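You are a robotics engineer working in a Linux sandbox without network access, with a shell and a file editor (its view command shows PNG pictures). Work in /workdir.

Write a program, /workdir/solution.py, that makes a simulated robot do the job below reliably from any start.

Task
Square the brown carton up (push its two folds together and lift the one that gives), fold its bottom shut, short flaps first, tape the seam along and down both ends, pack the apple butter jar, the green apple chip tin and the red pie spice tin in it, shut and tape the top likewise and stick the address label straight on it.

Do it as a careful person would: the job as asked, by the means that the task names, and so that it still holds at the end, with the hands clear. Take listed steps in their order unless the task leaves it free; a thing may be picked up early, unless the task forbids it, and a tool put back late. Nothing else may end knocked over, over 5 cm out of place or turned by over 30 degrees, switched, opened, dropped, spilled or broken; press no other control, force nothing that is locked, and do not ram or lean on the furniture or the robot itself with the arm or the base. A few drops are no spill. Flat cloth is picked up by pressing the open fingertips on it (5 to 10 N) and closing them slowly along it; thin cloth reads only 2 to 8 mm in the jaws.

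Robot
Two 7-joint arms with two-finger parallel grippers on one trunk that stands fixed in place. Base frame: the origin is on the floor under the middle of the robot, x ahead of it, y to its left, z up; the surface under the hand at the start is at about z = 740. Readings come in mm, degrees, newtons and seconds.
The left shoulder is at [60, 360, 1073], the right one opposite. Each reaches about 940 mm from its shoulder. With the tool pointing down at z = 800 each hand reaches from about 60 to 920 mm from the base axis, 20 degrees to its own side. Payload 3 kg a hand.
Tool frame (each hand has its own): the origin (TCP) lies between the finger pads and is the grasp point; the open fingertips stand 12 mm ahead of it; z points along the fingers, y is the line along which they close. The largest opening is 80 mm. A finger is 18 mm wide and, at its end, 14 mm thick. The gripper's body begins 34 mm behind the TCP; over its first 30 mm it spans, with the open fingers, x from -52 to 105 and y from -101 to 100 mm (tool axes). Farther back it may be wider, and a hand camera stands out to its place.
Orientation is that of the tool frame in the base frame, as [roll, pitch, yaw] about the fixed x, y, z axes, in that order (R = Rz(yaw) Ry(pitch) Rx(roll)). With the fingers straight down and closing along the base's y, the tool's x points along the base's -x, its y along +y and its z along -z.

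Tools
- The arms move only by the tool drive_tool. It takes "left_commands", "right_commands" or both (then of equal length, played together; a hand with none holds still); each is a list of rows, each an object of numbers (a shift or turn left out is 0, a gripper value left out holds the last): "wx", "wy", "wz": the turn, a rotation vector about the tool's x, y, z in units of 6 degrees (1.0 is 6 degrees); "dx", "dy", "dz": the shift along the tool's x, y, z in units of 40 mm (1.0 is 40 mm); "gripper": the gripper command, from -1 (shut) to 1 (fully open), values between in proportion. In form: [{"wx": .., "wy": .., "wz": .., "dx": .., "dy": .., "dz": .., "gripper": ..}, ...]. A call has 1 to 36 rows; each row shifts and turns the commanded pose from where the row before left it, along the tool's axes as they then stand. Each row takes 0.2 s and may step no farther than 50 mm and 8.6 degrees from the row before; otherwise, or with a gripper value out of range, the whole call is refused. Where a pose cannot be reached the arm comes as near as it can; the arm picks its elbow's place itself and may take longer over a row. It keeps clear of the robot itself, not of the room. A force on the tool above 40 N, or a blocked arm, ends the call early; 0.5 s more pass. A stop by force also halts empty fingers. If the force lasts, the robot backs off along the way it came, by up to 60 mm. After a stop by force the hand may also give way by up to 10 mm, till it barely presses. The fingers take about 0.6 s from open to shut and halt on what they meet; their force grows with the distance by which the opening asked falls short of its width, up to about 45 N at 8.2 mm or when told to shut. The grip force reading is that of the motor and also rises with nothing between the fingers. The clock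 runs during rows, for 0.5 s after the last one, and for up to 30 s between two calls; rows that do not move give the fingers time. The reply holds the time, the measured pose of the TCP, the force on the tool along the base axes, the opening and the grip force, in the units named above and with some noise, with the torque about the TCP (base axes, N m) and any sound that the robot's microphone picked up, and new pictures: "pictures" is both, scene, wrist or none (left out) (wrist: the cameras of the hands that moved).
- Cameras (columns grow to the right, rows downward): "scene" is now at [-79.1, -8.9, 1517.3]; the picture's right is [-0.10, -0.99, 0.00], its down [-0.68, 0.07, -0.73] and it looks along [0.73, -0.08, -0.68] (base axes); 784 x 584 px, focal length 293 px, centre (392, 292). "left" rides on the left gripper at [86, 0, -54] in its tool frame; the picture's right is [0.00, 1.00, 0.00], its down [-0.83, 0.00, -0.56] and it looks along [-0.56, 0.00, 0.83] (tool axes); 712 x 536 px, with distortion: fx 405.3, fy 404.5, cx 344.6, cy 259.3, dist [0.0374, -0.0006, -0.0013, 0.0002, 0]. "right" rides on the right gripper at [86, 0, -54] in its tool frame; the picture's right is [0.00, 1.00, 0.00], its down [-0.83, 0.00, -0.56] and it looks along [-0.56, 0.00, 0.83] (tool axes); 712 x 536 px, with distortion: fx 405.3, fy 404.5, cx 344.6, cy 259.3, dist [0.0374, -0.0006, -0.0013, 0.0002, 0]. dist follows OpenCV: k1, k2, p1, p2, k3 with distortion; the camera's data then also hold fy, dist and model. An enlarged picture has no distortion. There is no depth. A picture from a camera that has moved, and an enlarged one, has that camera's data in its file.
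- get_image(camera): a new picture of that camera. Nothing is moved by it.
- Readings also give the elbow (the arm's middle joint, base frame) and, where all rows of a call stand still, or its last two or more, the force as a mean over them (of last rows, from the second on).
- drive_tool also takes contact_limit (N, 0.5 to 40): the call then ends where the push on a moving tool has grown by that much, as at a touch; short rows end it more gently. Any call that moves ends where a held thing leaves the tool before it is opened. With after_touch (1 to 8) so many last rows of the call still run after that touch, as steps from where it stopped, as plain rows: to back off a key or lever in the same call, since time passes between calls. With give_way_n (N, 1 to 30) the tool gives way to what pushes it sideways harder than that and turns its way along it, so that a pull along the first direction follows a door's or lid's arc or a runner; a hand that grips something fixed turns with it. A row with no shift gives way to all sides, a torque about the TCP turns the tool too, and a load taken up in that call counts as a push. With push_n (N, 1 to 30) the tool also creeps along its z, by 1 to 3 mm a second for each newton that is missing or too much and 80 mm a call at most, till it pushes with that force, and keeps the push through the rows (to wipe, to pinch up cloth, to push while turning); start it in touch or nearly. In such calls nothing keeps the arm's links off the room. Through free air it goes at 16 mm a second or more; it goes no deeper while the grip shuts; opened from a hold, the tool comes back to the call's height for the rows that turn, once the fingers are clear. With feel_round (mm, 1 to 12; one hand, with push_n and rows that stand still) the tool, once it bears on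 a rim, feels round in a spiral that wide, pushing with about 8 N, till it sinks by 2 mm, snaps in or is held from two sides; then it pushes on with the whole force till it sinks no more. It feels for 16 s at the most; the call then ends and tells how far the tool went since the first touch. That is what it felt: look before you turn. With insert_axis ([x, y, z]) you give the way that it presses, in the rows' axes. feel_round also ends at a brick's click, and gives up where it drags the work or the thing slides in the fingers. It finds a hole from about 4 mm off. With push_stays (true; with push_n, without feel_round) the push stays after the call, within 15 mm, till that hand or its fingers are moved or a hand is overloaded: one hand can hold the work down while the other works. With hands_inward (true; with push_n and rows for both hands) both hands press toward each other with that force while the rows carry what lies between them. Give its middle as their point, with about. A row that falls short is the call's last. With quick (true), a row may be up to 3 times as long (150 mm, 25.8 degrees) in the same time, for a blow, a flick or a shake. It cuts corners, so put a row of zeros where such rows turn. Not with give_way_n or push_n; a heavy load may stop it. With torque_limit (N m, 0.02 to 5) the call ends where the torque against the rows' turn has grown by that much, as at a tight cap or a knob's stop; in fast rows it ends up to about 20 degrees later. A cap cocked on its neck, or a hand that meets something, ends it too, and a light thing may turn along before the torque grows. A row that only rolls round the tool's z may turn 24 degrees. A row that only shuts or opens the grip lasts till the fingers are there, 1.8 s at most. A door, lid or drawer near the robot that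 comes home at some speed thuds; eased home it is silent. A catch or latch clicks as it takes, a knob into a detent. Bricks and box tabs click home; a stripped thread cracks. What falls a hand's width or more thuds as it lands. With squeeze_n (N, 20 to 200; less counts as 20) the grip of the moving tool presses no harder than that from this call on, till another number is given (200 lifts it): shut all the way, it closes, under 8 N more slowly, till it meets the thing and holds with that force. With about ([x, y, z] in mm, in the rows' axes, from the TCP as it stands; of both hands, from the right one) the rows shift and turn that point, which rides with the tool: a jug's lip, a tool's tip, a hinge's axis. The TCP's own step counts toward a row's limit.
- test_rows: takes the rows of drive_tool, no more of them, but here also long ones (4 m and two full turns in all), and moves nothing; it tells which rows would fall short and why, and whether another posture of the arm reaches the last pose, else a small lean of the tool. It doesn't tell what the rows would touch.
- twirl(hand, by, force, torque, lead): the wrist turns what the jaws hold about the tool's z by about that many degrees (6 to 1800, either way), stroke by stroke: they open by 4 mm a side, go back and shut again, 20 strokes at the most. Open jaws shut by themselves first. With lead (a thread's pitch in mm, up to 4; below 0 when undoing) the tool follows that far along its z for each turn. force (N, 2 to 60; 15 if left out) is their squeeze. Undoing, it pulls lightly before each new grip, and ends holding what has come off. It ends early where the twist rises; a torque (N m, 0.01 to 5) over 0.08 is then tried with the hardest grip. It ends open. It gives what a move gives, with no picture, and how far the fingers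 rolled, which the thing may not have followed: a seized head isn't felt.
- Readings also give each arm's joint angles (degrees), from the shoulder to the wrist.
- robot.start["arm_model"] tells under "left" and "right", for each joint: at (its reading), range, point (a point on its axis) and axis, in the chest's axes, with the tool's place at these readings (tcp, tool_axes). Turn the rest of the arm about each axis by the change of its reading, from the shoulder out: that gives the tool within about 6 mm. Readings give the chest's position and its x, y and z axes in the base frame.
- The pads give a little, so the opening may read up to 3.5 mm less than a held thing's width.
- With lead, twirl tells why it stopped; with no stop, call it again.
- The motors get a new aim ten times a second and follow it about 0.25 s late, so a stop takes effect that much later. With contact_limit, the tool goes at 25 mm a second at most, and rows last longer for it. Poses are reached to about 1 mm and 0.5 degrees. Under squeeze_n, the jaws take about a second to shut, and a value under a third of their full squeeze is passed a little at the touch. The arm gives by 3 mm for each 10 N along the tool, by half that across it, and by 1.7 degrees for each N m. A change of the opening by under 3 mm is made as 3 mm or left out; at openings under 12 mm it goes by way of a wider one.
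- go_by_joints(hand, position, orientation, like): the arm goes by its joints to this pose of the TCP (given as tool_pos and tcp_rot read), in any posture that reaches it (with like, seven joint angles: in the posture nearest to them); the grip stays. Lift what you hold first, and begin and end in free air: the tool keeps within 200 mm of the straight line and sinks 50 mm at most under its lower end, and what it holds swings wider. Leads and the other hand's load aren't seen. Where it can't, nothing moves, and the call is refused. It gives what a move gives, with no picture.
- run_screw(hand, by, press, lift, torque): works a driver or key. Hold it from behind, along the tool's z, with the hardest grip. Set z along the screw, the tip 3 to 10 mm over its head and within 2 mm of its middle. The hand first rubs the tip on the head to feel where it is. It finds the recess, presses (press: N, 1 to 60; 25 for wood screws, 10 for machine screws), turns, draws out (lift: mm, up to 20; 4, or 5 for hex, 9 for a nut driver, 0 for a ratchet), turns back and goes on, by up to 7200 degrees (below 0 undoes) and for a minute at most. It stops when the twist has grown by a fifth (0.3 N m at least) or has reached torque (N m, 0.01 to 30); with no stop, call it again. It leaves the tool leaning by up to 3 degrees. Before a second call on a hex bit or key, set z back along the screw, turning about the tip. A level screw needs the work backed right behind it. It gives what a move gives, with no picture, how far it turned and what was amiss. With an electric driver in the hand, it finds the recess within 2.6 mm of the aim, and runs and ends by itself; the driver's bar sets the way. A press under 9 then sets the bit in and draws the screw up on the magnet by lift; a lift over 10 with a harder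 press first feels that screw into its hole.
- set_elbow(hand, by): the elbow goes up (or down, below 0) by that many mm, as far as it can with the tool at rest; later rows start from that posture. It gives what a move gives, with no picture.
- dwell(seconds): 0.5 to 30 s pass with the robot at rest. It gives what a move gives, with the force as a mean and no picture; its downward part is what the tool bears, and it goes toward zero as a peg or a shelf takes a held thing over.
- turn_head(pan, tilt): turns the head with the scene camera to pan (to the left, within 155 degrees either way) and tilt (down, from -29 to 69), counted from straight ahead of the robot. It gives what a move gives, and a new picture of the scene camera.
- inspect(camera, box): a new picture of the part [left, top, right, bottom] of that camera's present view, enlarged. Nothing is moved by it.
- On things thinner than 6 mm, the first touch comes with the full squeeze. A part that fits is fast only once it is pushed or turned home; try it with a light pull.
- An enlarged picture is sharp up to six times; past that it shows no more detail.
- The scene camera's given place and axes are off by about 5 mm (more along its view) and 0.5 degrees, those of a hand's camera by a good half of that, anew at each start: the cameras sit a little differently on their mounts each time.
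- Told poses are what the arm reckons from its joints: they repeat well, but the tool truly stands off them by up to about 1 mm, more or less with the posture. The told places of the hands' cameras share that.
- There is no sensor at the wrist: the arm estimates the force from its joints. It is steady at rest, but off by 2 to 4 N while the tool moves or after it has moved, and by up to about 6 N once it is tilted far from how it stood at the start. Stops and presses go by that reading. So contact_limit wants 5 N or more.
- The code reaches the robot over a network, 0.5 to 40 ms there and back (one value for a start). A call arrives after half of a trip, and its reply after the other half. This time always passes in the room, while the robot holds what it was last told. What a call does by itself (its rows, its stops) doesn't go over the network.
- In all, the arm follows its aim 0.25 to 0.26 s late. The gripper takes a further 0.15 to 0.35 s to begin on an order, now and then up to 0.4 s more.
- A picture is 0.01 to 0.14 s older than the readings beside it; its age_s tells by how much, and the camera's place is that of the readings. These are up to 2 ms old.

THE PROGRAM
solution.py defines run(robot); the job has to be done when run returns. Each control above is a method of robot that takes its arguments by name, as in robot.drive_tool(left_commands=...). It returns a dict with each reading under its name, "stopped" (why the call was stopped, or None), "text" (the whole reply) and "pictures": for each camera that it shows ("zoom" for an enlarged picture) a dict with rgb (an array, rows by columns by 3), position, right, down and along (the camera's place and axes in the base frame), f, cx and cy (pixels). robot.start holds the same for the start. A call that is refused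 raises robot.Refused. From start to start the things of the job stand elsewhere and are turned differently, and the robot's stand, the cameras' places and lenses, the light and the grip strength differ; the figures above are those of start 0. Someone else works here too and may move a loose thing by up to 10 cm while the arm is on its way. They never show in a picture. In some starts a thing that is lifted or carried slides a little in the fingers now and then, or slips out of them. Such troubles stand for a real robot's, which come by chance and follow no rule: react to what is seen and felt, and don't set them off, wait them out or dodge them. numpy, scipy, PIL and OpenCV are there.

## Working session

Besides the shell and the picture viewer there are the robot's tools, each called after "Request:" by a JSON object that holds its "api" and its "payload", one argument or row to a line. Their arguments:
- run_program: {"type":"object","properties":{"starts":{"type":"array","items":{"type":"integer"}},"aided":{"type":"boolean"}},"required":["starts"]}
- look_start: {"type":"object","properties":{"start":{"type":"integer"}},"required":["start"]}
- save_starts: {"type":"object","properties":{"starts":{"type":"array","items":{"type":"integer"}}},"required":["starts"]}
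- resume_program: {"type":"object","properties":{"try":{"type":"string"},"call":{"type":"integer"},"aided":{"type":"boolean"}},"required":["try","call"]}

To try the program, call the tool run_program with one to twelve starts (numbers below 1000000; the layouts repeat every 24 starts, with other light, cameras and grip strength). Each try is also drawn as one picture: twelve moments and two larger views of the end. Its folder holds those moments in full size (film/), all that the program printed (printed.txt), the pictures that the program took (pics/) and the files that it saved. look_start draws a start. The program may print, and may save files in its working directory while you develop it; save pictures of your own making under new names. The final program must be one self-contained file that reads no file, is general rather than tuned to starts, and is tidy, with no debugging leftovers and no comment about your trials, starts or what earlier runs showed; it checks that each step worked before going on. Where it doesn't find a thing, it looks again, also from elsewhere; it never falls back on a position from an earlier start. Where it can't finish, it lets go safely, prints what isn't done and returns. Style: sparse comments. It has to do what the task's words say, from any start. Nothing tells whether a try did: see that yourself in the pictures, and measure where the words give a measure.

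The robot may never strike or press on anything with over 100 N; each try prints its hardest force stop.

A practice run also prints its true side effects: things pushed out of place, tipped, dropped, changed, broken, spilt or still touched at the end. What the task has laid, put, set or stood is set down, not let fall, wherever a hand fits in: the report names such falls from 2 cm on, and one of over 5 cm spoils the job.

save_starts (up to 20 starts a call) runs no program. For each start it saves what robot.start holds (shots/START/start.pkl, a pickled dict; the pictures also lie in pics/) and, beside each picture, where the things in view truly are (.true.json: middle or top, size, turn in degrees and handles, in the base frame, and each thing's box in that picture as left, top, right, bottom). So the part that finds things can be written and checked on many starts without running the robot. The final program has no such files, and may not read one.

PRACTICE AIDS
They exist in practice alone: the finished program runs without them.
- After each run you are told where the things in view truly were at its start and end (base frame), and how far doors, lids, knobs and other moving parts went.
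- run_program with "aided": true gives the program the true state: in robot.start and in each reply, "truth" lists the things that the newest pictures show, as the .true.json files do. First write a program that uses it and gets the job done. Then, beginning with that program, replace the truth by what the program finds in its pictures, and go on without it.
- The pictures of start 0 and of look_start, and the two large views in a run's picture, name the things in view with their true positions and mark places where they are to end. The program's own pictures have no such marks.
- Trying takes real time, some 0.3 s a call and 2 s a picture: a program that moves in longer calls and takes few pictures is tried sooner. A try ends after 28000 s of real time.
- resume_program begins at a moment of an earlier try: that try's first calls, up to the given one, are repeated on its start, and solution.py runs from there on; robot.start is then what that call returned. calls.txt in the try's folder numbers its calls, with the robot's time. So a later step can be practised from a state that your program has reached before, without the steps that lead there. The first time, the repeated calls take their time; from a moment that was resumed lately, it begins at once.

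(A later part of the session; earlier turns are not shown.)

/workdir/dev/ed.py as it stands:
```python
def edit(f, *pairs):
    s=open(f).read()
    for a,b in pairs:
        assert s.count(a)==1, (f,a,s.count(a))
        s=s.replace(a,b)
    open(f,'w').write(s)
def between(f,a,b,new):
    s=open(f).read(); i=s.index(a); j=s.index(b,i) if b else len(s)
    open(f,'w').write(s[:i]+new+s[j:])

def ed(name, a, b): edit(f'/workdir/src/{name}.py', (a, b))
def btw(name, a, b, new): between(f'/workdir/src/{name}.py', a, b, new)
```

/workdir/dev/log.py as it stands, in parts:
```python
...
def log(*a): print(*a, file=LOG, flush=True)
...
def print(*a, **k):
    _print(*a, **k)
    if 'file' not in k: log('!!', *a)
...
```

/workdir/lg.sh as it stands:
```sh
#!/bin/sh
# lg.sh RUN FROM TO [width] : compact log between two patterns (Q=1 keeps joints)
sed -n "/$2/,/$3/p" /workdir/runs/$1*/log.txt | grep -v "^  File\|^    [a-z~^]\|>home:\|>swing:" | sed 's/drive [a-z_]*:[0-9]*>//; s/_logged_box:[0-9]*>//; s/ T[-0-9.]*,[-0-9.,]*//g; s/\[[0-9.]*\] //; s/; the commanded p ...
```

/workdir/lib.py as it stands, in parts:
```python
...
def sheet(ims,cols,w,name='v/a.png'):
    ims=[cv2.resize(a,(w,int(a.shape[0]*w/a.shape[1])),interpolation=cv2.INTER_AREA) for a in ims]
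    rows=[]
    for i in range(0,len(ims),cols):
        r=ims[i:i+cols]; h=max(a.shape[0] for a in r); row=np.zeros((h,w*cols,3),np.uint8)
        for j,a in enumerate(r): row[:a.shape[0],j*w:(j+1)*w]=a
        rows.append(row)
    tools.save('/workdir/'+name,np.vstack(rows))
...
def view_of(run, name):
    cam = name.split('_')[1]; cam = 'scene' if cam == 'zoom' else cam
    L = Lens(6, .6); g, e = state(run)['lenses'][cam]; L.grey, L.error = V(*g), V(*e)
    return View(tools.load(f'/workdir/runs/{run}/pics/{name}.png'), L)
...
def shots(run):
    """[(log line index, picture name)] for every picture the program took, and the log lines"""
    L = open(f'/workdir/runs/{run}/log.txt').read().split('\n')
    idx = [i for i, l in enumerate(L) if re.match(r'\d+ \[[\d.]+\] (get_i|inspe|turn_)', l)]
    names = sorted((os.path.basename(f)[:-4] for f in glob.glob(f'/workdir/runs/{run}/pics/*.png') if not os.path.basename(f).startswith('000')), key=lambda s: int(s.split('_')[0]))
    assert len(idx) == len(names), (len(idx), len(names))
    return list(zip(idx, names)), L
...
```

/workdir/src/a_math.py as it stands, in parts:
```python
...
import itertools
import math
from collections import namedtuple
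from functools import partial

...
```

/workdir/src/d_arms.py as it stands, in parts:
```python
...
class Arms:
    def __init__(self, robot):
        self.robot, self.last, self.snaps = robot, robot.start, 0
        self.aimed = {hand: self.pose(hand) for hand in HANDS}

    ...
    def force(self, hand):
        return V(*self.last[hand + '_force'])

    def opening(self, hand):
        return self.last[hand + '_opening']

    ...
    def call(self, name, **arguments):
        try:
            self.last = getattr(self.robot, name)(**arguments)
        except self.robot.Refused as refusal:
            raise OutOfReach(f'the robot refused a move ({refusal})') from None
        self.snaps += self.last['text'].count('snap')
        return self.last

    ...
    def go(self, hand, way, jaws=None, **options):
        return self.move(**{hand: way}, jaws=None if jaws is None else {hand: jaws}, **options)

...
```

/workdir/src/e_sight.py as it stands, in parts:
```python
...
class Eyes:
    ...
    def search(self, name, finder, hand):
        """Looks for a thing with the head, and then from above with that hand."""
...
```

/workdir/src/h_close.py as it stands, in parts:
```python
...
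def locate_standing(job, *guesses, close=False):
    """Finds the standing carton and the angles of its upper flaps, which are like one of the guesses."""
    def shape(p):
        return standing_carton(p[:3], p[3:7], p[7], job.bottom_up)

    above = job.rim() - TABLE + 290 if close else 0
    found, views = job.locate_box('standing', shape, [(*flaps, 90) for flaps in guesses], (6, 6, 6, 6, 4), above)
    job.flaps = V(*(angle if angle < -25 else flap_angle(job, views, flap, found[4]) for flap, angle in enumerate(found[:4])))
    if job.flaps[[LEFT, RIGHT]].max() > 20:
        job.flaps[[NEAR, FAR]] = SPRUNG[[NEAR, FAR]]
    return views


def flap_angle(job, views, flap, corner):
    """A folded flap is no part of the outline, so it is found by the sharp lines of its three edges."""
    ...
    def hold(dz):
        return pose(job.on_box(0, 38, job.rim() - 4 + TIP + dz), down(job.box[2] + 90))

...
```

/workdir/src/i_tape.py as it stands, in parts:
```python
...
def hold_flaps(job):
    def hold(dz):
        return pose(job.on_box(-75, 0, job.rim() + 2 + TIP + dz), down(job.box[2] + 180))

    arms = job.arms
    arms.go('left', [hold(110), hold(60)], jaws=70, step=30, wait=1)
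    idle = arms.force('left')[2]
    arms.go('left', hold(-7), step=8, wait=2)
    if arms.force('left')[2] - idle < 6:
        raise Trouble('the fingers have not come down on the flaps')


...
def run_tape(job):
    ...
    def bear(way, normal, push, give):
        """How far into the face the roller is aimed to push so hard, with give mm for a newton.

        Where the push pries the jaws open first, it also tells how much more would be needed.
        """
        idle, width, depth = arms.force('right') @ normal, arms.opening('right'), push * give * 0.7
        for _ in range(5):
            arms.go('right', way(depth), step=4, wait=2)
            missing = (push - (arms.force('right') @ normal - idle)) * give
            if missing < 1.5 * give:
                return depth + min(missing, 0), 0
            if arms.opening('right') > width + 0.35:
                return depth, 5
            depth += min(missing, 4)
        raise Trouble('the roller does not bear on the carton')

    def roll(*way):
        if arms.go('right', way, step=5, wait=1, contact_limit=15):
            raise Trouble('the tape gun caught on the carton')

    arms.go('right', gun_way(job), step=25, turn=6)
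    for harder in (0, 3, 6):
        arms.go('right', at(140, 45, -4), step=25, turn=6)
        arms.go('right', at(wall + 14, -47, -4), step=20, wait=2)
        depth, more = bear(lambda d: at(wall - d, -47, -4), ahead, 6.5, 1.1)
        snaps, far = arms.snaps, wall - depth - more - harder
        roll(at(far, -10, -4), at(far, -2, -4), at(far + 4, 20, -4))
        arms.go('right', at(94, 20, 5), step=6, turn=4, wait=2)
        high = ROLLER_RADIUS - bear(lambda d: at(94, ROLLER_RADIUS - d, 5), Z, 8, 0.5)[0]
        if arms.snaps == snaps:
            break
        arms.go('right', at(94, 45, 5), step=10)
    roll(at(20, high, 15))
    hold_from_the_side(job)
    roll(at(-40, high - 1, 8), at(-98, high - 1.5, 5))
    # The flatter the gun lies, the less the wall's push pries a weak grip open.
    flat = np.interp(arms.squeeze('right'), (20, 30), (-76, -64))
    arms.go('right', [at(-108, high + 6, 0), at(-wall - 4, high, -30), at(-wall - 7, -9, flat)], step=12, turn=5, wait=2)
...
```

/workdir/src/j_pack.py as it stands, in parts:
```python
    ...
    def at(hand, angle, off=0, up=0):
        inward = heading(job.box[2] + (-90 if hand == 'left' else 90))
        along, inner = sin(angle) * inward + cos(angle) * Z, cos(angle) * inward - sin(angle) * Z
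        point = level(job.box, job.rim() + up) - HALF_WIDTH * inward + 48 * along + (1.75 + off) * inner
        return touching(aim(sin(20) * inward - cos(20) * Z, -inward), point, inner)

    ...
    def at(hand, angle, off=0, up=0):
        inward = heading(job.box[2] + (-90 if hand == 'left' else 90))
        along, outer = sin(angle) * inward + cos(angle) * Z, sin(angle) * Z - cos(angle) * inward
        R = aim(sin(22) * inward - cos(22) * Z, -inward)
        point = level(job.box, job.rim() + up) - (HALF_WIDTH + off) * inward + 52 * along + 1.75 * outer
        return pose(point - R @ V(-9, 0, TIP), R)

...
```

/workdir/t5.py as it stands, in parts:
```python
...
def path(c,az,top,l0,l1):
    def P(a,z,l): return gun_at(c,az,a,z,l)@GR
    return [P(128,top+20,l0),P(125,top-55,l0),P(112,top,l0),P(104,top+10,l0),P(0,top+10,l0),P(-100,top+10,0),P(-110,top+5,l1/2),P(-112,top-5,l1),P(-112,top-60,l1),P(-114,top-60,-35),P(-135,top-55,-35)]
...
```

```bash
cd /workdir && cat > t13.py <<'E'
import glob,re,numpy as np
def P(l):
    m=re.search(r'\|r p([-\d.,]+) F([-\d.,]+)(?: T([-\d.,]+))? o([\d.]+) g(\d+)',l)
    f=lambda s: np.array(list(map(float,s.split(',')))) if s else np.zeros(3)
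    return f(m[1]),f(m[2]),f(m[3]),float(m[4]),int(m[5]),l.count('rip'),l.count('snap')
for f in sorted(glob.glob('runs/07[05]_*/log.txt')+glob.glob('runs/061_*/log.txt')):
    L=open(f).read().split('\n')
    runs=[];cur=None
    for l in L:
        if 'hold_flaps' in l and 'get_i' in l: cur=dict(l=[],t=[]); runs.append(cur)
        elif cur is not None:
            if re.search(r'(run_tape|bear|roll):\d+ \|r',l): cur['l'].append(l)
            elif l.startswith('      taped') and len(cur['t'])<3 and 'False' not in cur['t']: cur['t'].append(l.split()[-1])
            elif l.startswith('=='): cur=None
    for r in runs:
        ls=r['l']; groups=[]; i=0
        while i<len(ls):
            if 'bear:' in ls[i].split('|')[0].split('>')[-1]:
                j=i
                while j<len(ls) and 'bear:' in ls[j].split('|')[0].split('>')[-1]: j+=1
                groups.append((i-1,j-1,j)); i=j
            else: i+=1
        if len(groups)<3 or groups[-1][2]>=len(ls): continue
        out=f[5:16].replace('_start','/').replace('/l','').ljust(7)
        for g in (groups[0],groups[-1]):
            a,b,c=(P(ls[k]) for k in g)
            rips=sum(P(ls[k])[5] for k in range(g[0]+1,g[1]+1))
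            out+=f' | n{g[1]-g[0]} F{b[1][0]-a[1][0]:5.1f} T{(b[2][1]-a[2][1]):5.2f} do{b[3]-a[3]:4.1f} rip{rips}{c[5]} s{c[6]}'
        out+=f' endF{c[1][0]-a[1][0]:5.1f} endT{c[2][1]-a[2][1]:5.2f} g{a[4]} '+''.join(t[0] for t in r['t'])+(' retry' if len(groups)>3 else '')
        print(out)
E
python3 t13.py
```

```text
061/1/  | n2 F  6.1 T-0.64 do 0.2 rip11 s0 | n1 F -9.2 T 0.42 do 0.0 rip11 s0 endF -4.6 endT 0.28 g24 TTT
061/11  | n2 F  5.1 T-0.68 do 0.0 rip12 s0 | n1 F -5.6 T 0.43 do 0.0 rip11 s0 endF -3.6 endT 0.31 g29 TTT
061/11  | n4 F  4.5 T-1.02 do 0.7 rip12 s0 | n2 F -5.1 T 0.21 do 0.0 rip12 s1 endF -5.5 endT 0.31 g29 TTT
061/12  | n1 F  5.3 T-0.49 do 0.0 rip11 s0 | n1 F -8.2 T 0.26 do 0.0 rip11 s0 endF -4.3 endT 0.04 g46 TTT
061/12  | n2 F  6.7 T-1.09 do 0.0 rip11 s0 | n2 F -7.5 T 0.59 do 0.0 rip12 s0 endF -7.4 endT 0.40 g45 TTT
061/13  | n4 F  3.6 T-0.76 do 0.4 rip11 s0 | n1 F -7.7 T 0.52 do 1.4 rip11 s0 endF -4.5 endT 0.41 g23 TTT
061/13  | n1 F  5.1 T-0.81 do 0.0 rip11 s0 | n2 F -6.1 T 0.39 do 0.0 rip12 s1 endF -4.8 endT 0.19 g24 TTT
061/14  | n3 F  5.4 T-1.05 do 0.0 rip11 s0 | n2 F -5.0 T 0.62 do 0.0 rip11 s0 endF -3.3 endT 0.58 g40 
061/14  | n2 F  5.5 T-0.52 do 0.0 rip11 s0 | n1 F -5.7 T 0.39 do 0.0 rip11 s0 endF -4.6 endT 0.29 g40 
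061/14  | n2 F  5.7 T-0.97 do 0.0 rip11 s0 | n1 F -5.8 T 0.15 do 0.0 rip10 s0 endF -3.2 endT 0.17 g40 
061/4/  | n4 F  4.1 T-0.88 do 0.4 rip12 s0 | n1 F -7.9 T 0.64 do 0.0 rip11 s0 endF -6.0 endT 0.45 g31 TTT
061/5/  | n3 F  5.0 T-0.80 do 0.2 rip11 s0 | n1 F -5.3 T 0.47 do 0.0 rip12 s0 endF -3.1 endT 0.38 g28 TTT
061/5/  | n2 F  5.3 T-0.85 do 0.2 rip11 s0 | n2 F -5.6 T 0.64 do 0.0 rip12 s1 endF -3.8 endT 0.49 g28 TTT
061/6/  | n1 F  7.9 T-1.01 do 0.0 rip11 s0 | n2 F -5.7 T 0.58 do 0.0 rip11 s0 endF -5.6 endT 0.45 g38 TTT
061/6/  | n3 F  5.7 T-1.23 do 0.3 rip11 s0 | n1 F -5.1 T 0.28 do 0.0 rip11 s0 endF -5.7 endT 0.51 g38 TTT
061/7/  | n3 F  4.4 T-0.57 do 0.4 rip11 s0 | n1 F -5.9 T 0.70 do 0.2 rip11 s0 endF -4.5 endT 0.55 g20 TTT
061/7/  | n4 F  4.4 T-0.62 do 0.4 rip11 s0 | n2 F -5.8 T 0.42 do 0.0 rip11 s0 endF -4.1 endT 0.53 g20 TTT
061/9/  | n3 F  5.7 T-0.61 do 0.3 rip10 s0 | n1 F -7.9 T 0.55 do 0.9 rip11 s0 endF -4.7 endT 0.43 g24  retry
061/9/  | n4 F  4.0 T-0.85 do 0.6 rip11 s0 | n1 F -7.6 T 0.68 do 0.3 rip11 s0 endF -7.0 endT 0.58 g24 
061/9/  | n5 F  5.0 T-0.65 do 0.6 rip11 s0 | n1 F -5.5 T 0.50 do 0.3 rip11 s0 endF -7.1 endT 0.65 g24 
070/0/  | n2 F  5.6 T-1.07 do 0.0 rip11 s0 | n2 F -5.4 T 0.33 do 0.0 rip11 s0 endF -4.9 endT 0.51 g45 TTT
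070/0/  | n2 F  5.9 T-1.13 do 0.0 rip11 s0 | n2 F -5.4 T 0.44 do 0.0 rip12 s0 endF -3.8 endT 0.38 g45 TTT
070/14  | n2 F  5.3 T-0.63 do 0.0 rip01 s0 | n1 F -5.4 T 0.56 do 0.0 rip11 s0 endF -4.5 endT 0.50 g40 TTT
070/14  | n2 F  6.0 T-0.78 do 0.0 rip11 s0 | n2 F -6.4 T 0.80 do 0.0 rip11 s0 endF -3.5 endT 0.61 g39 TTT
070/15  | n2 F  5.4 T-0.83 do 0.0 rip11 s0 | n1 F -7.3 T 0.71 do 0.0 rip11 s0 endF -7.0 endT 0.54 g38 TTT
070/15  | n4 F  5.2 T-1.18 do 0.4 rip11 s0 | n3 F -7.0 T 0.32 do 0.0 rip12 s1 endF -5.9 endT 0.34 g38 TTT
070/16  | n2 F  5.0 T-0.74 do 0.0 rip11 s0 | n2 F -5.9 T 0.66 do 0.0 rip11 s0 endF -5.3 endT 0.62 g44 TTT
070/16  | n1 F  6.7 T-0.91 do 0.0 rip11 s0 | n3 F -6.8 T 0.59 do 0.0 rip11 s0 endF -7.1 endT 0.55 g44 TTT
070/17  | n5 F  4.3 T-1.07 do 0.4 rip11 s0 | n1 F -6.7 T 0.56 do 0.0 rip11 s0 endF -4.5 endT 0.63 g30 TTT
070/17  | n4 F  4.1 T-0.97 do 0.7 rip12 s0 | n2 F -6.8 T 0.34 do 0.0 rip12 s1 endF -3.6 endT 0.47 g31 TTT
070/18  | n3 F  5.8 T-1.01 do 0.0 rip11 s0 | n2 F -5.5 T 0.49 do 0.0 rip11 s0 endF -4.4 endT 0.32 g33 TTT
070/18  | n4 F  6.0 T-0.80 do 0.0 rip11 s0 | n2 F -5.1 T 0.62 do 0.0 rip11 s0 endF -4.5 endT 0.61 g33 TTT
070/19  | n2 F  6.5 T-0.66 do 0.0 rip12 s0 | n1 F -9.5 T 0.64 do 0.1 rip11 s0 endF -2.4 endT 0.33 g28 TTT
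070/19  | n2 F  5.4 T-0.68 do 0.2 rip12 s0 | n1 F -5.2 T 0.45 do 0.0 rip11 s0 endF -5.3 endT 0.33 g28 TTT
070/21  | n2 F  5.0 T-0.89 do 0.0 rip11 s0 | n1 F -5.8 T 0.54 do 0.0 rip11 s0 endF -5.0 endT 0.45 g39 TTT
070/21  | n4 F  5.7 T-1.27 do 0.2 rip11 s0 | n1 F -5.7 T 0.47 do 0.0 rip11 s0 endF -4.0 endT 0.36 g38 TTT
070/23  | n2 F  5.6 T-0.61 do 0.0 rip11 s0 | n1 F -5.8 T 0.47 do 0.0 rip11 s0 endF -6.9 endT 0.39 g28 TTT
070/23  | n4 F  5.3 T-0.82 do 0.3 rip11 s0 | n1 F -6.4 T 0.62 do 0.0 rip12 s1 endF -4.7 endT 0.54 g28 TTT
070/9/  | n2 F  5.0 T-0.47 do 0.0 rip11 s0 | n2 F -6.5 T 0.44 do 0.3 rip11 s0 endF -5.6 endT 0.42 g24 TTT
070/9/  | n4 F  4.9 T-0.69 do 0.3 rip11 s0 | n1 F -5.1 T 0.33 do 0.0 rip12 s1 endF -6.2 endT 0.37 g24 TTT
075/27  | n4 F  4.9 T-0.77 do 0.6 rip11 s0 | n1 F -7.2 T 0.54 do 0.3 rip01 s0 endF -4.2 endT 0.35 g22 TTT
075/27  | n3 F  3.7 T-0.69 do 0.6 rip11 s0 | n1 F -5.2 T 0.35 do 0.3 rip12 s1 endF -3.4 endT 0.68 g22 TTT
075/28  | n1 F  5.3 T-0.68 do 0.0 rip10 s0 | n1 F -6.3 T 0.48 do 0.0 rip11 s0 endF -2.4 endT 0.21 g31 TTT
075/28  | n2 F  5.5 T-1.11 do 0.1 rip11 s0 | n1 F -9.9 T 0.49 do 0.0 rip11 s0 endF -4.5 endT 0.18 g31 TTT
075/30  | n2 F  5.6 T-0.89 do 0.0 rip11 s0 | n2 F -5.2 T 0.48 do 0.0 rip11 s0 endF -3.6 endT 0.32 g44 TTT
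075/30  | n1 F  5.4 T-0.99 do 0.0 rip11 s0 | n1 F -5.2 T 0.14 do 0.0 rip00 s0 endF -5.6 endT 0.19 g44 TF
075/30  | n1 F  5.2 T-0.81 do 0.0 rip11 s0 | n2 F -7.7 T 0.55 do 0.0 rip12 s0 endF -5.5 endT 0.49 g44 TTT
075/33  | n2 F  5.2 T-0.80 do 0.0 rip11 s0 | n1 F -7.3 T 0.61 do 0.0 rip11 s0 endF -4.6 endT 0.51 g45 TTT
075/33  | n3 F  7.2 T-0.96 do 0.0 rip11 s0 | n1 F -8.2 T 0.47 do 0.0 rip11 s0 endF -6.7 endT 0.41 g46 TTT
075/34  | n2 F  6.4 T-0.87 do 0.0 rip11 s0 | n1 F -7.4 T 0.66 do 0.0 rip11 s0 endF -5.5 endT 0.58 g36 TTT
075/34  | n2 F  5.5 T-0.74 do 0.0 rip11 s0 | n1 F -8.4 T 0.61 do 0.0 rip11 s0 endF -8.4 endT 0.70 g36 TTT
075/36  | n4 F  5.1 T-0.94 do 0.3 rip12 s0 | n2 F -5.6 T 0.40 do 0.0 rip11 s0 endF -4.6 endT 0.51 g29 TTT
075/36  | n1 F  5.0 T-0.63 do 0.0 rip11 s0 | n3 F -6.4 T 0.37 do 0.0 rip12 s1 endF -4.7 endT 0.42 g29 TTT
075/44  | n2 F  5.2 T-0.81 do 0.0 rip10 s0 | n1 F -9.0 T 0.44 do 0.0 rip11 s0 endF -7.7 endT 0.36 g28 TTT retry
075/44  | n1 F  5.3 T-0.45 do 0.0 rip00 s0 | n1 F -5.5 T 0.59 do 0.0 rip12 s1 endF -4.4 endT 0.40 g28 TTF
075/44  | n3 F  5.7 T-0.74 do 0.0 rip11 s0 | n2 F -5.1 T 0.67 do 0.0 rip12 s1 endF -4.6 endT 0.52 g28 TTT
075/46  | n3 F  6.0 T-1.00 do 0.0 rip11 s0 | n1 F -6.3 T 0.57 do 0.0 rip11 s0 endF -6.7 endT 0.69 g37 
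075/46  | n2 F  5.7 T-0.78 do 0.0 rip11 s0 | n1 F -5.1 T 0.59 do 0.0 rip11 s0 endF -4.1 endT 0.48 g36 
075/46  | n2 F  5.5 T-0.81 do 0.0 rip11 s0 | n2 F -5.7 T 0.62 do 0.0 rip12 s0 endF -3.9 endT 0.36 g37 TTT
075/46  | n1 F  5.7 T-0.90 do 0.0 rip11 s0 | n2 F -6.2 T 0.59 do 0.0 rip11 s0 endF -3.3 endT 0.58 g37 TTT
075/47  | n2 F  5.2 T-0.54 do 0.0 rip00 s0 | n1 F -5.1 T 0.44 do 0.0 rip11 s0 endF -5.0 endT 0.46 g44 TTF
075/47  | n1 F  6.5 T-0.76 do 0.0 rip11 s0 | n1 F -7.3 T 0.31 do 0.0 rip11 s0 endF -3.8 endT 0.26 g44 TTT
075/47  | n2 F  6.0 T-0.69 do 0.0 rip11 s0 | n1 F -5.9 T 0.56 do 0.0 rip11 s0 endF -4.7 endT 0.57 g44 TTT
```

```bash
cd /workdir && cat > t13.py <<'E'
import glob,re,numpy as np
for f in sorted(glob.glob('runs/07[05]_*/log.txt')+glob.glob('runs/061_*/log.txt')):
    L=open(f).read().split('\n'); out=[]; stage=''
    for i,l in enumerate(L):
        if l.startswith('=='): stage=l.split()[1]
        if l.startswith('      locate_standing') and stage in('fold1','tape1','fold2','tape2','label'):
            fit=re.findall(r'-?\d+\.?\d*',L[i-1])[3:7]; got=re.findall(r'-?\d+',l)
            tr=' '.join(L[i-7:i]); k='B' if stage in('fold1','tape1') else 'T'
            t=re.findall(r'(?:back|front) %s=([\d.]+)'%k,tr)
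            if not t or len(fit)<4: continue
            t=float(t[-1]); fm=min(float(fit[1]),float(fit[3])); fM=max(float(fit[1]),float(fit[3])); g=min(int(got[1]),int(got[3]))
            if t>80: out.append(f'S{fm:.0f}'+(f'!{g}' if g<=70 else ''))
            elif t>20: out.append(f'o{fM:.0f}'+(f'!{g}' if g>70 or g<26 else ''))
    print(f[5:17].replace('_start','/').replace('/l',''),' '.join(out))
E
python3 t13.py
```

```text
061/1 
061/10/ 
061/11/ 
061/12/ 
061/13/ 
061/14/ 
061/4 
061/5 
061/6 
061/7 
061/8 
061/9 
070/0 o44 S86 S86 o39 S84
070/14/ o43 S55 S61 o40 S84 S84 S84
070/15/ o44 S86 S86 o39 S85 S84 S84
070/16/ o43 S86 S86 o39 S85 S85 S85
070/17/ o44 S86 S86 o40 S84 S85 S84
070/18/ o45 S70 S71 o40 S86 S85 S85
070/19/ o43 S86 S86 o38 S84 S84 S84
070/20/ 
070/21/ o43 S86 S86 o40 S85 S85 S85
070/22/ 
070/23/ o43 S84 S84 o40 S84
070/9 o44 S85 S84 o40 S84
075/25/ 
075/26/ o44 o53 o53
075/27/ o44 S86 S86 o40 S85 S85 S85 S85
075/28/ o43 S86 S86 o39 S86 S86 S86 S87
075/30/ o44 S86 S86 o40 S85 S85 S85 S85 S85
075/32/ 
075/33/ o43 S86 S86 o40 S84 S84 S84!62 S84
075/34/ o43 S85 S85 o38 S84 S84 S84 S84
075/36/ o43 S86 S86 o40 S85 S84 S85 S84
075/44/ o43 S84 S84 o40 S86 S86 S85 S85 S85 S85
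075/46/ o44 S86!4 S86!4 S85!4 S86!4 S87 S87 o40 S84 S84 S84 S84
075/47/ o42 S86 S86 S86 S86 o40 S84 S84
```

```bash
cd /workdir && sed -n 528,537p runs/075_start30/log.txt | sed 's/drive [a-z_]*:[0-9]*>//; s/\[[0-9.]*\] //; s/ q[-0-9,]*//g' | cut -c1-200; echo; grep -h "hold_flaps.*|l" runs/075_*/log.txt | sed 's/drive [a-z_]*:[0-9]*>//; s/\[[0-9.]*\] //; s/ q[-0-9,]*//g' | awk '{print $5}' | awk -F, '{printf "%s ", $3} END {print ""}'; echo; Q=1 ./lg.sh 075_start26 "== fold1" "FAILED" 230 | grep -v "get_i\|inspe" | head -48
```

```text
417 hold_flaps:1461 |l p533.1,14.2,857.2 F-0.8,0.4,3.1 o69.7 g0 STOP stopped in row 10 (left hand): the force on the tool passed its limit at 40 N (the readings are from after the stop); the commanded
418 leave_seam:1554 |l p450.5,450.0,1049.5 F0.7,-0.8,0.3 T-0.12,-0.10,-0.07 o69.7 g0 
419 get_i tape_seam:1599>put_gun_down:1989 front T=90.1 [610.0, -56.0, 792.0] -179.0 90
420 put_gun_down:1426 |r p682.5,-446.1,881.5 F0.7,0.8,-5.4 o22.0 g44 
421 put_gun_down:1427 |r p680.5,-445.6,763.3 F2.0,2.1,-3.9 o22.0 g44 
422 put_gun_down:1428 |r p680.7,-445.7,763.5 F2.9,3.3,-0.6 o46.0 g0 
423 put_gun_down:1429 |r p681.3,-445.0,871.9 F2.2,2.3,-0.4 o46.0 g0 
!! Trying again: stopped in row 10 (left hand): the force on the tool passed its limit at 40 N (the readings are from after the stop); the commanded pose is now the measured one
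424 let_go:716 |r p668.8,-443.1,930.6 F1.2,2.8,-2.2 o46.0 g0 
425 home:700 |r p450.4,-451.1,1050.1 F1.3,1.6,0.6 o46.0 g0 

-0.6 13.8 -1.2 14.2 1.0 11.7 0.3 17.5 1.4 12.9 1.0 14.7 0.4 14.5 1.0 3.1 0.6 13.6 -0.9 12.8 -0.7 14.8 2.0 14.7 3.2 13.9 0.7 14.7 0.9 15.7 0.6 14.8 2.0 16.5 0.8 13.8 2.3 15.3 1.4 16.6 2.8 16.7 2.9 17.4 0.4 14.1 0.5 15.7 0.2 13.0 

== fold1 done, call 146, t=332 box [616.7  10.9   0.4]
148 look_over:754 |l p530.4,9.8,1149.4 F2.6,0.0,-1.2 o80.0 g0 q-3,6,42,102,-4,74,39 
      box standing [616.9  10.9   0.4] [87.1 44.5 83.1 38.3 90.2]
      locate_standing [85. 44. 85. 38.]
152 locate_gun:1359 |r p718.1,-430.2,884.1 F-1.3,-0.4,1.1 o49.6 g0 q9,29,-15,112,18,26,-16 
154 grip_gun:1372 |r p740.6,-431.8,816.6 F0.0,-0.8,-1.6 o45.6 g0 q7,44,-15,94,15,44,-13 
155 grip_gun:1373 |r p741.2,-432.2,783.8 F-0.3,-1.3,1.1 o45.6 g0 q6,48,-14,93,16,41,-13 
156 grip_gun:1375 |r p741.1,-432.2,783.8 F-0.1,-1.6,0.8 o22.0 g40 q6,48,-14,93,16,41,-13 
157 slide_gun:1384 |r p741.4,-447.7,783.5 F0.9,0.7,0.4 o22.0 g41 q5,48,-14,92,16,41,-14 
158 slide_gun:1385 |r p740.0,-447.8,783.7 F0.7,0.4,0.4 o49.9 g0 q5,48,-14,93,16,41,-14 
159 slide_gun:1386 |r p740.4,-448.2,828.5 F0.4,0.7,-2.2 o49.9 g0 q6,43,-15,94,14,45,-14 
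162 locate_gun:1359 |r p717.2,-446.7,883.0 F-1.9,-0.5,0.4 o49.9 g0 q8,30,-16,112,18,27,-18 
164 grip_gun:1372 |r p748.9,-449.7,816.0 F-0.9,-0.5,-0.5 o45.9 g0 q5,42,-12,102,21,24,-20 
165 grip_gun:1373 |r p748.6,-449.6,763.9 F-1.6,0.2,-0.5 o45.9 g0 q3,48,-10,100,22,20,-21 
166 grip_gun:1375 |r p748.4,-449.7,763.8 F-0.6,-0.2,-0.9 o22.0 g40 q3,48,-10,100,22,20,-21 
167 take_gun:1411 |r p748.3,-449.7,883.3 F-1.3,-0.8,-2.5 o22.0 g40 q8,34,-16,104,19,31,-18 
169 hold_flaps:1459 |l p542.1,10.7,986.8 F1.3,-0.7,-0.6 o69.8 g0 q-2,17,40,114,-14,54,46 
170 hold_flaps:1461 |l p543.3,9.2,926.8 F0.5,-1.3,13.8 o68.8 g0 q1,23,37,116,-19,47,49 
171 run_tape:1517 |r p670.7,-183.8,1160.1 F0.4,-1.3,-3.9 o22.0 g40 q10,15,-14,104,80,88,61 
172 run_tape:1519 |r p777.7,17.4,1139.6 F-1.0,-1.3,0.8 o0.0 g31 q21,41,-8,69,86,73,70 STOP stopped in row 10 (right hand): the held thing left the tool
173 leave_seam:1552 |r p777.7,17.4,1139.3 F-0.7,-1.4,0.9 o0.0 g31 q21,41,-8,69,86,73,70 STOP stopped in row 1 (right hand): the held thing left the tool
!! Trying again: stopped in row 1 (right hand): the held thing left the tool
174 let_go:716 |l p543.2,8.8,991.1 F0.5,-1.5,-0.6 o69.8 g0 q-1,17,39,114,-13,54,46 
175 let_go:716 |r p777.2,-41.1,1153.3 F-0.2,0.7,1.1 o0.0 g31 q17,37,-9,73,85,78,69 
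179 look_over:754 |l p531.3,7.9,1147.3 F-0.3,-1.4,0.2 o80.0 g0 q-4,7,43,101,-5,74,41 
      box standing [616.9  10.2   0.9] [86.7 53.2 84.2 51.6 89.5]
      locate_standing [85. 52. 85. 52.]
184 locate_gun:1359 |r p763.1,-42.7,946.2 F-0.6,-0.6,-0.4 o50.5 g0 q24,68,8,27,-13,93,118 right hand out of reach, approached as far as the arm can: row 14 (row 14: joint 7 at its end (1 is at the shoulder); short by 11.0 mm and 2
!! Trying again: a pose was out of reach
185 let_go:716 |r p762.9,-42.0,955.8 F-0.4,-0.1,-1.1 o50.5 g0 q24,66,6,29,-11,93,118 right hand out of reach, approached as far as the arm can: row 2 (row 2: the arm is stretched; short by 11.0 mm and 0.0 degrees)
190 locate_gun:1359 |r p762.7,-40.7,945.2 F-0.6,1.0,-1.6 o50.5 g0 q23,68,9,28,-14,93,118 right hand out of reach, approached as far as the arm can: row 14 (row 14: joint 7 at its end (1 is at the shoulder); short by 10.0 mm and 2.
!! Trying again: a pose was out of reach
191 let_go:716 |r p761.9,-41.4,949.6 F0.5,1.6,-2.8 o50.5 g0 q25,65,4,31,-9,91,118 right hand out of reach, approached as far as the arm can: row 1 (row 1: the arm is stretched; short by 6.0 mm and 0.0 degrees)
196 locate_gun:1359 |r p762.4,-41.1,943.6 F1.2,0.1,-1.3 o50.5 g0 q23,66,10,31,-15,92,119 right hand out of reach, approached as far as the arm can: row 14 (row 14: joint 7 at its end (1 is at the shoulder); short by 10.0 mm and 1.
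!! Trying again: a pose was out of reach
197 let_go:716 |r p761.4,-40.5,953.6 F0.0,-0.2,-1.4 o50.5 g0 q24,68,8,26,-13,94,118 right hand out of reach, approached as far as the arm can: row 2 (row 2: joint 7 at its end (1 is at the shoulder); short by 11.0 mm and 0.0 degre
201 look_over:754 |l p530.8,8.6,1149.4 F0.0,-0.7,-0.3 o80.0 g0 q-4,6,43,101,-4,74,40 
      box standing [616.9  10.2   0.9] [86.6 53.1 84.  51.7 89.6]
      locate_standing [85. 52. 85. 52.]
206 locate_gun:1359 |r p762.4,-41.1,946.4 F-0.9,0.2,-0.9 o50.5 g0 q24,68,7,28,-12,93,118 right hand out of reach, approached as far as the arm can: row 14 (row 14: the arm is stretched; short by 11.0 mm and 2.0 degrees)
!! Trying again: a pose was out of reach
207 let_go:716 |r p762.5,-42.1,950.3 F-1.0,0.3,-1.1 o50.5 g0 q24,68,5,27,-11,94,117 right hand out of reach, approached as far as the arm can: row 1 (row 1: the arm is stretched; short by 5.0 mm and 0.0 degrees)
212 locate_gun:1359 |r p762.8,-41.8,946.0 F-0.4,-0.6,-1.1 o50.5 g0 q23,67,11,29,-15,93,118 right hand out of reach, approached as far as the arm can: row 14 (row 14: joint 7 at its end (1 is at the shoulder); short by 10.0 mm and 
!! Trying again: a pose was out of reach
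213 let_go:716 |r p761.0,-40.8,955.6 F0.1,-1.2,-1.3 o50.5 g0 q24,68,9,27,-14,94,118 right hand out of reach, approached as far as the arm can: row 2 (row 2: joint 7 at its end (1 is at the shoulder); short by 11.0 mm and 0.0 degre
218 locate_gun:1359 |r p762.7,-41.4,944.0 F-2.2,-0.2,-0.7 o50.5 g0 q23,68,9,28,-14,93,118 right hand out of reach, approached as far as the arm can: row 14 (row 14: joint 7 at its end (1 is at the shoulder); short by 10.0 mm and 2
!! FAILED tape1 at call 218: OutOfReach('a pose was out of reach')
```

```bash
cd /workdir && cat > t12.py <<'E'
from lib import *
S,L=shots('075_start26')
ims=[]
for i,n in S:
    c=int(L[i].split()[0])
    if 176<=c<=184: print(n,L[i][:120]); ims.append(np.clip(view_of('075_start26',n).rgb,0,255).astype(np.uint8))
sheet(ims[:4],2,700)
E
python3 t12.py; grep -l "left the tool" runs/0[5-7]*/log.txt | while read f; do grep -h "left the tool" $f | grep -v "^!!" | head -1 | sed "s#^#$(basename $(dirname $f)) #; s/drive [a-z_]*:[0-9]*>//; s/ q[-0-9,]*//g; s/ T[-0-9.,]*//" | cut -c1-170; done
```

```text
212_zoom 178 [393.7] inspe _logged_box:1961>locate_box:846 back B=51.4 [617.0, -62.0, 861.0] 1.0 90
214_left 180 [397.3] get_i locate_box:854>look_over:755 back B=51.4 front B=51.5 front T=1.4 left B=86.9 left wall=89.9 right B=8
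216_zoom 182 [400.6] inspe search:789>zoom_across:751 back B=51.4 [617.0, -62.0, 861.0] 1.0 90
217_zoom 183 [400.6] inspe search:789>zoom_across:751 back B=51.4 [617.0, -62.0, 861.0] 1.0 90
056_start1 41 [56.4] put_one_aside:914 |l p717.4,99.5,858.7 F0.4,0.3,-0.7 o26.5 g0 STOP stopped in row 4 (left hand): the held thing left the tool; the commanded pose is 
056_start7 255 [574.7] put_gun_down:1278 |r p625.7,-38.7,1163.5 F-2.5,0.5,-0.6 o0.0 g15 STOP stopped in row 3 (right hand): the held thing left the tool; the commanded po
056_start8 42 [65.9] put_one_aside:914 |l p707.6,394.2,868.2 F0.0,-0.6,1.4 o0.0 g0 STOP stopped in row 13 (left hand): the held thing left the tool; the commanded pose is
056_start9 41 [52.0] put_one_aside:914 |l p364.2,160.4,868.8 F-2.6,-1.0,1.0 o2.3 g0 STOP stopped in row 5 (left hand): the held thing left the tool; the commanded pose is
057_start7 199 [426.6] drive exp:1797 |r p746.3,-358.2,977.3 F0.0,0.1,1.3 o0.0 g16 STOP stopped in row 24 (right hand): the held thing left the tool; the commanded pose i
059_start7 193 [430.3] put_gun_down:1305 |r p686.2,-380.8,933.8 F-0.5,0.5,0.4 o0.0 g16 STOP stopped in row 33 (right hand): the held thing left the tool; the commanded po
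061_start1 189 [435.6] put_gun_down:1310 |r p689.0,-241.3,1124.8 F-2.2,-3.4,-1.8 o0.0 g19 STOP stopped in row 14 (right hand): the held thing left the tool; the commanded
061_start10 27 [34.1] put_one_aside:927 |l p676.4,285.5,884.3 F0.6,-0.5,0.0 o0.0 g5 STOP stopped in row 5 (left hand): the held thing left the tool; the commanded pose is
061_start12 35 [47.4] put_one_aside:927 |l p807.7,-3.0,873.7 F-1.2,-0.2,-1.4 o0.0 g35 STOP stopped in row 4 (left hand): the held thing left the tool; the commanded pose 
061_start4 253 [568.1] lower_into_box:1630 |l p706.9,390.4,962.0 F-0.8,1.6,0.4 o0.0 g24 STOP stopped in row 7 (left hand): the held thing left the tool; the commanded pos
061_start6 291 [637.2] lower_into_box:1630 |l p705.4,450.1,893.7 F-0.5,-1.0,0.3 o9.7 g0 STOP stopped in row 4 (left hand): the held thing left the tool; the commanded pos
061_start8 27 [36.8] put_one_aside:927 |l p872.0,161.4,883.9 F1.1,-0.1,1.0 o36.0 g0 STOP stopped in row 7 (left hand): the held thing left the tool; the commanded pose is
067_start7 267 [569.9] lower_into_box:1732 |l p556.1,540.6,943.5 F0.9,0.8,-2.6 o0.0 g2 STOP stopped in row 6 (left hand): the held thing left the tool; the commanded pose
068_start7 286 [602.3] lower_into_box:1735 |l p583.7,361.9,984.3 F1.3,0.2,-2.0 o4.1 g0 STOP stopped in row 12 (left hand): the held thing left the tool; the commanded pos
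070_start0 402 [885.9] put_gun_down:1412 |r p657.9,-208.7,1078.3 F-2.4,0.0,-0.1 o0.0 g35 STOP stopped in row 12 (right hand): the held thing left the tool; the commanded 
070_start9 364 [768.3] take_gun:1397 |r p500.6,-555.5,857.5 F-0.2,0.6,-1.3 o0.0 g18 STOP stopped in row 7 (right hand): the held thing left the tool; the commanded pose i
073_start0 403 [886.1] put_gun_down:1426 |r p657.4,-212.6,1075.6 F-2.5,-0.3,0.2 o0.0 g34 STOP stopped in row 12 (right hand): the held thing left the tool; the commanded 
075_start26 172 [382.9] run_tape:1519 |r p777.7,17.4,1139.6 F-1.0,-1.3,0.8 o0.0 g31 STOP stopped in row 10 (right hand): the held thing left the tool; the commanded pose 
075_start27 269 [583.0] lower_into_box:1746 |l p658.3,457.6,889.8 F0.2,-0.2,0.4 o0.0 g10 STOP stopped in row 4 (left hand): the held thing left the tool; the commanded po
075_start32 27 [36.5] move_good:968 |l p894.5,140.3,886.3 F3.7,1.7,-1.1 o0.0 g0 STOP stopped in row 8 (left hand): the held thing left the tool; the commanded pose is now
075_start44 165 [368.8] take_gun:1411 |r p744.1,-463.5,846.7 F2.0,0.8,-2.5 o0.0 g21 STOP stopped in row 6 (right hand): the held thing left the tool; the commanded pose i
```

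View /workdir/v/a.png

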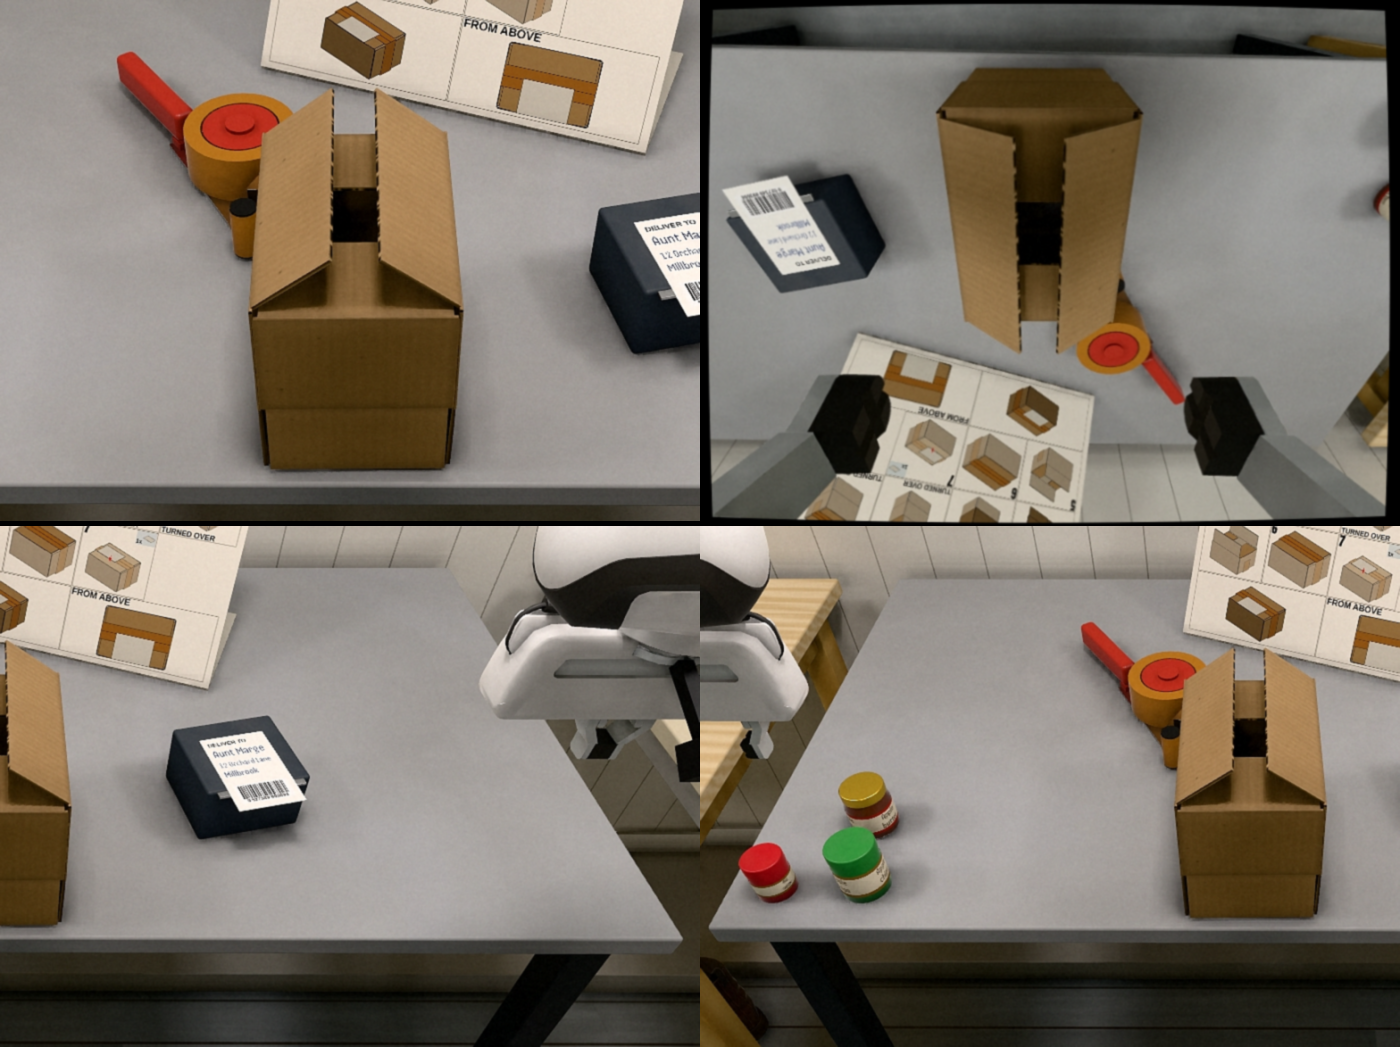

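```bash
cd /workdir && python3 - <<'E'
import sys; sys.path.insert(0,'dev')
from ed import *
ed('a_math', "import math\nfrom collections import namedtuple", "import math\nimport re\nfrom collections import Counter, namedtuple")
ed('d_arms', "self.robot, self.last, self.snaps = robot, robot.start, 0", "self.robot, self.last, self.heard = robot, robot.start, Counter()")
ed('d_arms', "self.snaps += self.last['text'].count('snap')", "self.heard.update(re.findall(r'\\b(?:rip|snap)\\b', self.last['text']))")
ed('i_tape', """        Where the push pries the jaws open first, it also tells how much more would be needed.
        \"\"\"
        idle, width, depth = arms.force('right') @ normal, arms.opening('right'), push * give * 0.7
        for _ in range(5):
            arms.go('right', way(depth), step=4, wait=2)
            missing = (push - (arms.force('right') @ normal - idle)) * give
""", """        It pushes harder while no tape is heard to rip off the roll. Where the push pries the jaws open
        first, it also tells how much more would be needed.
        \"\"\"
        idle, width, depth = arms.force('right') @ normal, arms.opening('right'), push * give * 0.7
        rips = arms.heard['rip']
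        for _ in range(6):
            arms.go('right', way(depth), step=4, wait=2)
            missing = (push + 4 * (arms.heard['rip'] == rips) - (arms.force('right') @ normal - idle)) * give
""")
ed('i_tape', """        arms.go('right', at(wall + 14, -47, -4), step=20, wait=2)
        depth, more = bear(lambda d: at(wall - d, -47, -4), ahead, 6.5, 1.1)
        snaps, far = arms.snaps, wall - depth - more - harder
        roll(at(far, -10, -4), at(far, -2, -4), at(far + 4, 20, -4))
""", """        arms.go('right', at(wall + 14, -47, -4), step=20, wait=2)
        depth, more = bear(lambda d: at(wall - d, -47, -4), ahead, 6.5, 1.1)
        snaps, far = arms.heard['snap'], wall - depth - more - harder
        roll(at(far, -10, -4), at(far, -2, -4), at(far + 4, 20, -4))
""")
ed('i_tape', "if arms.snaps == snaps:", "if arms.heard['snap'] == snaps:")
ed('i_tape', "    arms.go('left', hold(-7), step=8, wait=2)\n", "    arms.go('left', hold(8), step=8)\n    arms.go('left', hold(-7), step=4, wait=2)\n")
ed('h_close', "angle if angle < -25 else flap_angle(job, views, flap, found[4]) for", "flap_angle(job, views, flap, found[4]) if -25 < angle < 78 else angle for")
E
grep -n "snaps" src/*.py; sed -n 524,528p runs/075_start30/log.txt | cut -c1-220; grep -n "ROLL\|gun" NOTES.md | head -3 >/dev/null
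cat > t12.py <<'E'
from lib import *
ims=[]
for run,lo,hi in (('070_start0',404,420),('061_start1',191,215)):
  S,L=shots(run); k=0
  for i,n in S:
    c=int(L[i].split()[0])
    if lo<=c<=hi and 'search' in L[i] and k in (0,1,2,3,4):
        k+=1
        if k in (1,4): print(n,L[i][:120]); ims.append(np.clip(view_of(run,n).rgb,0,255).astype(np.uint8))
sheet(ims[:4],2,700)
E
python3 t12.py
```

```text
src/i_tape.py:180:        snaps, far = arms.heard['snap'], wall - depth - more - harder
src/i_tape.py:184:        if arms.heard['snap'] == snaps:
413 [918.4] drive take_gun:1410>grip_gun:1375 |r p681.8,-446.3,761.9 F-1.2,1.9,-0.3 o22.0 g44 q-2,40,-4,116,8,11,-1 
414 [920.9] drive tape_seam:1592>take_gun:1411 |r p682.2,-446.1,882.4 F0.7,1.3,-5.6 T-0.22,0.42,-0.07 o22.0 g44 q0,24,-8,120,5,23,1 
415 [920.9] get_i tape_seam:1594>hold_flaps:1992 front T=90.1 [610.0, -56.0, 792.0] -179.0 90
416 [925.3] drive hold_flaps:1992>hold_flaps:1459 |l p533.2,13.8,918.7 F-1.0,0.9,1.0 o69.7 g0 q11,20,26,119,-12,44,45 
417 [927.8] drive hold_flaps:1992>hold_flaps:1461 |l p533.1,14.2,857.2 F-0.8,0.4,3.1 o69.7 g0 q12,27,24,119,-18,38,48 STOP stopped in row 10 (left hand): the force on the tool passed its limit at 40 N (the readings are f
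465_zoom 415 [915.0] inspe search:776>zoom_across:738  [613.0, -59.0, 792.0] -178.0 90
470_right 420 [919.8] get_i search:780>look_over:742 back T=90.1 front B=90.0 front T=90.1 left B=89.7 left T=89.8 left wall=89.9 
```

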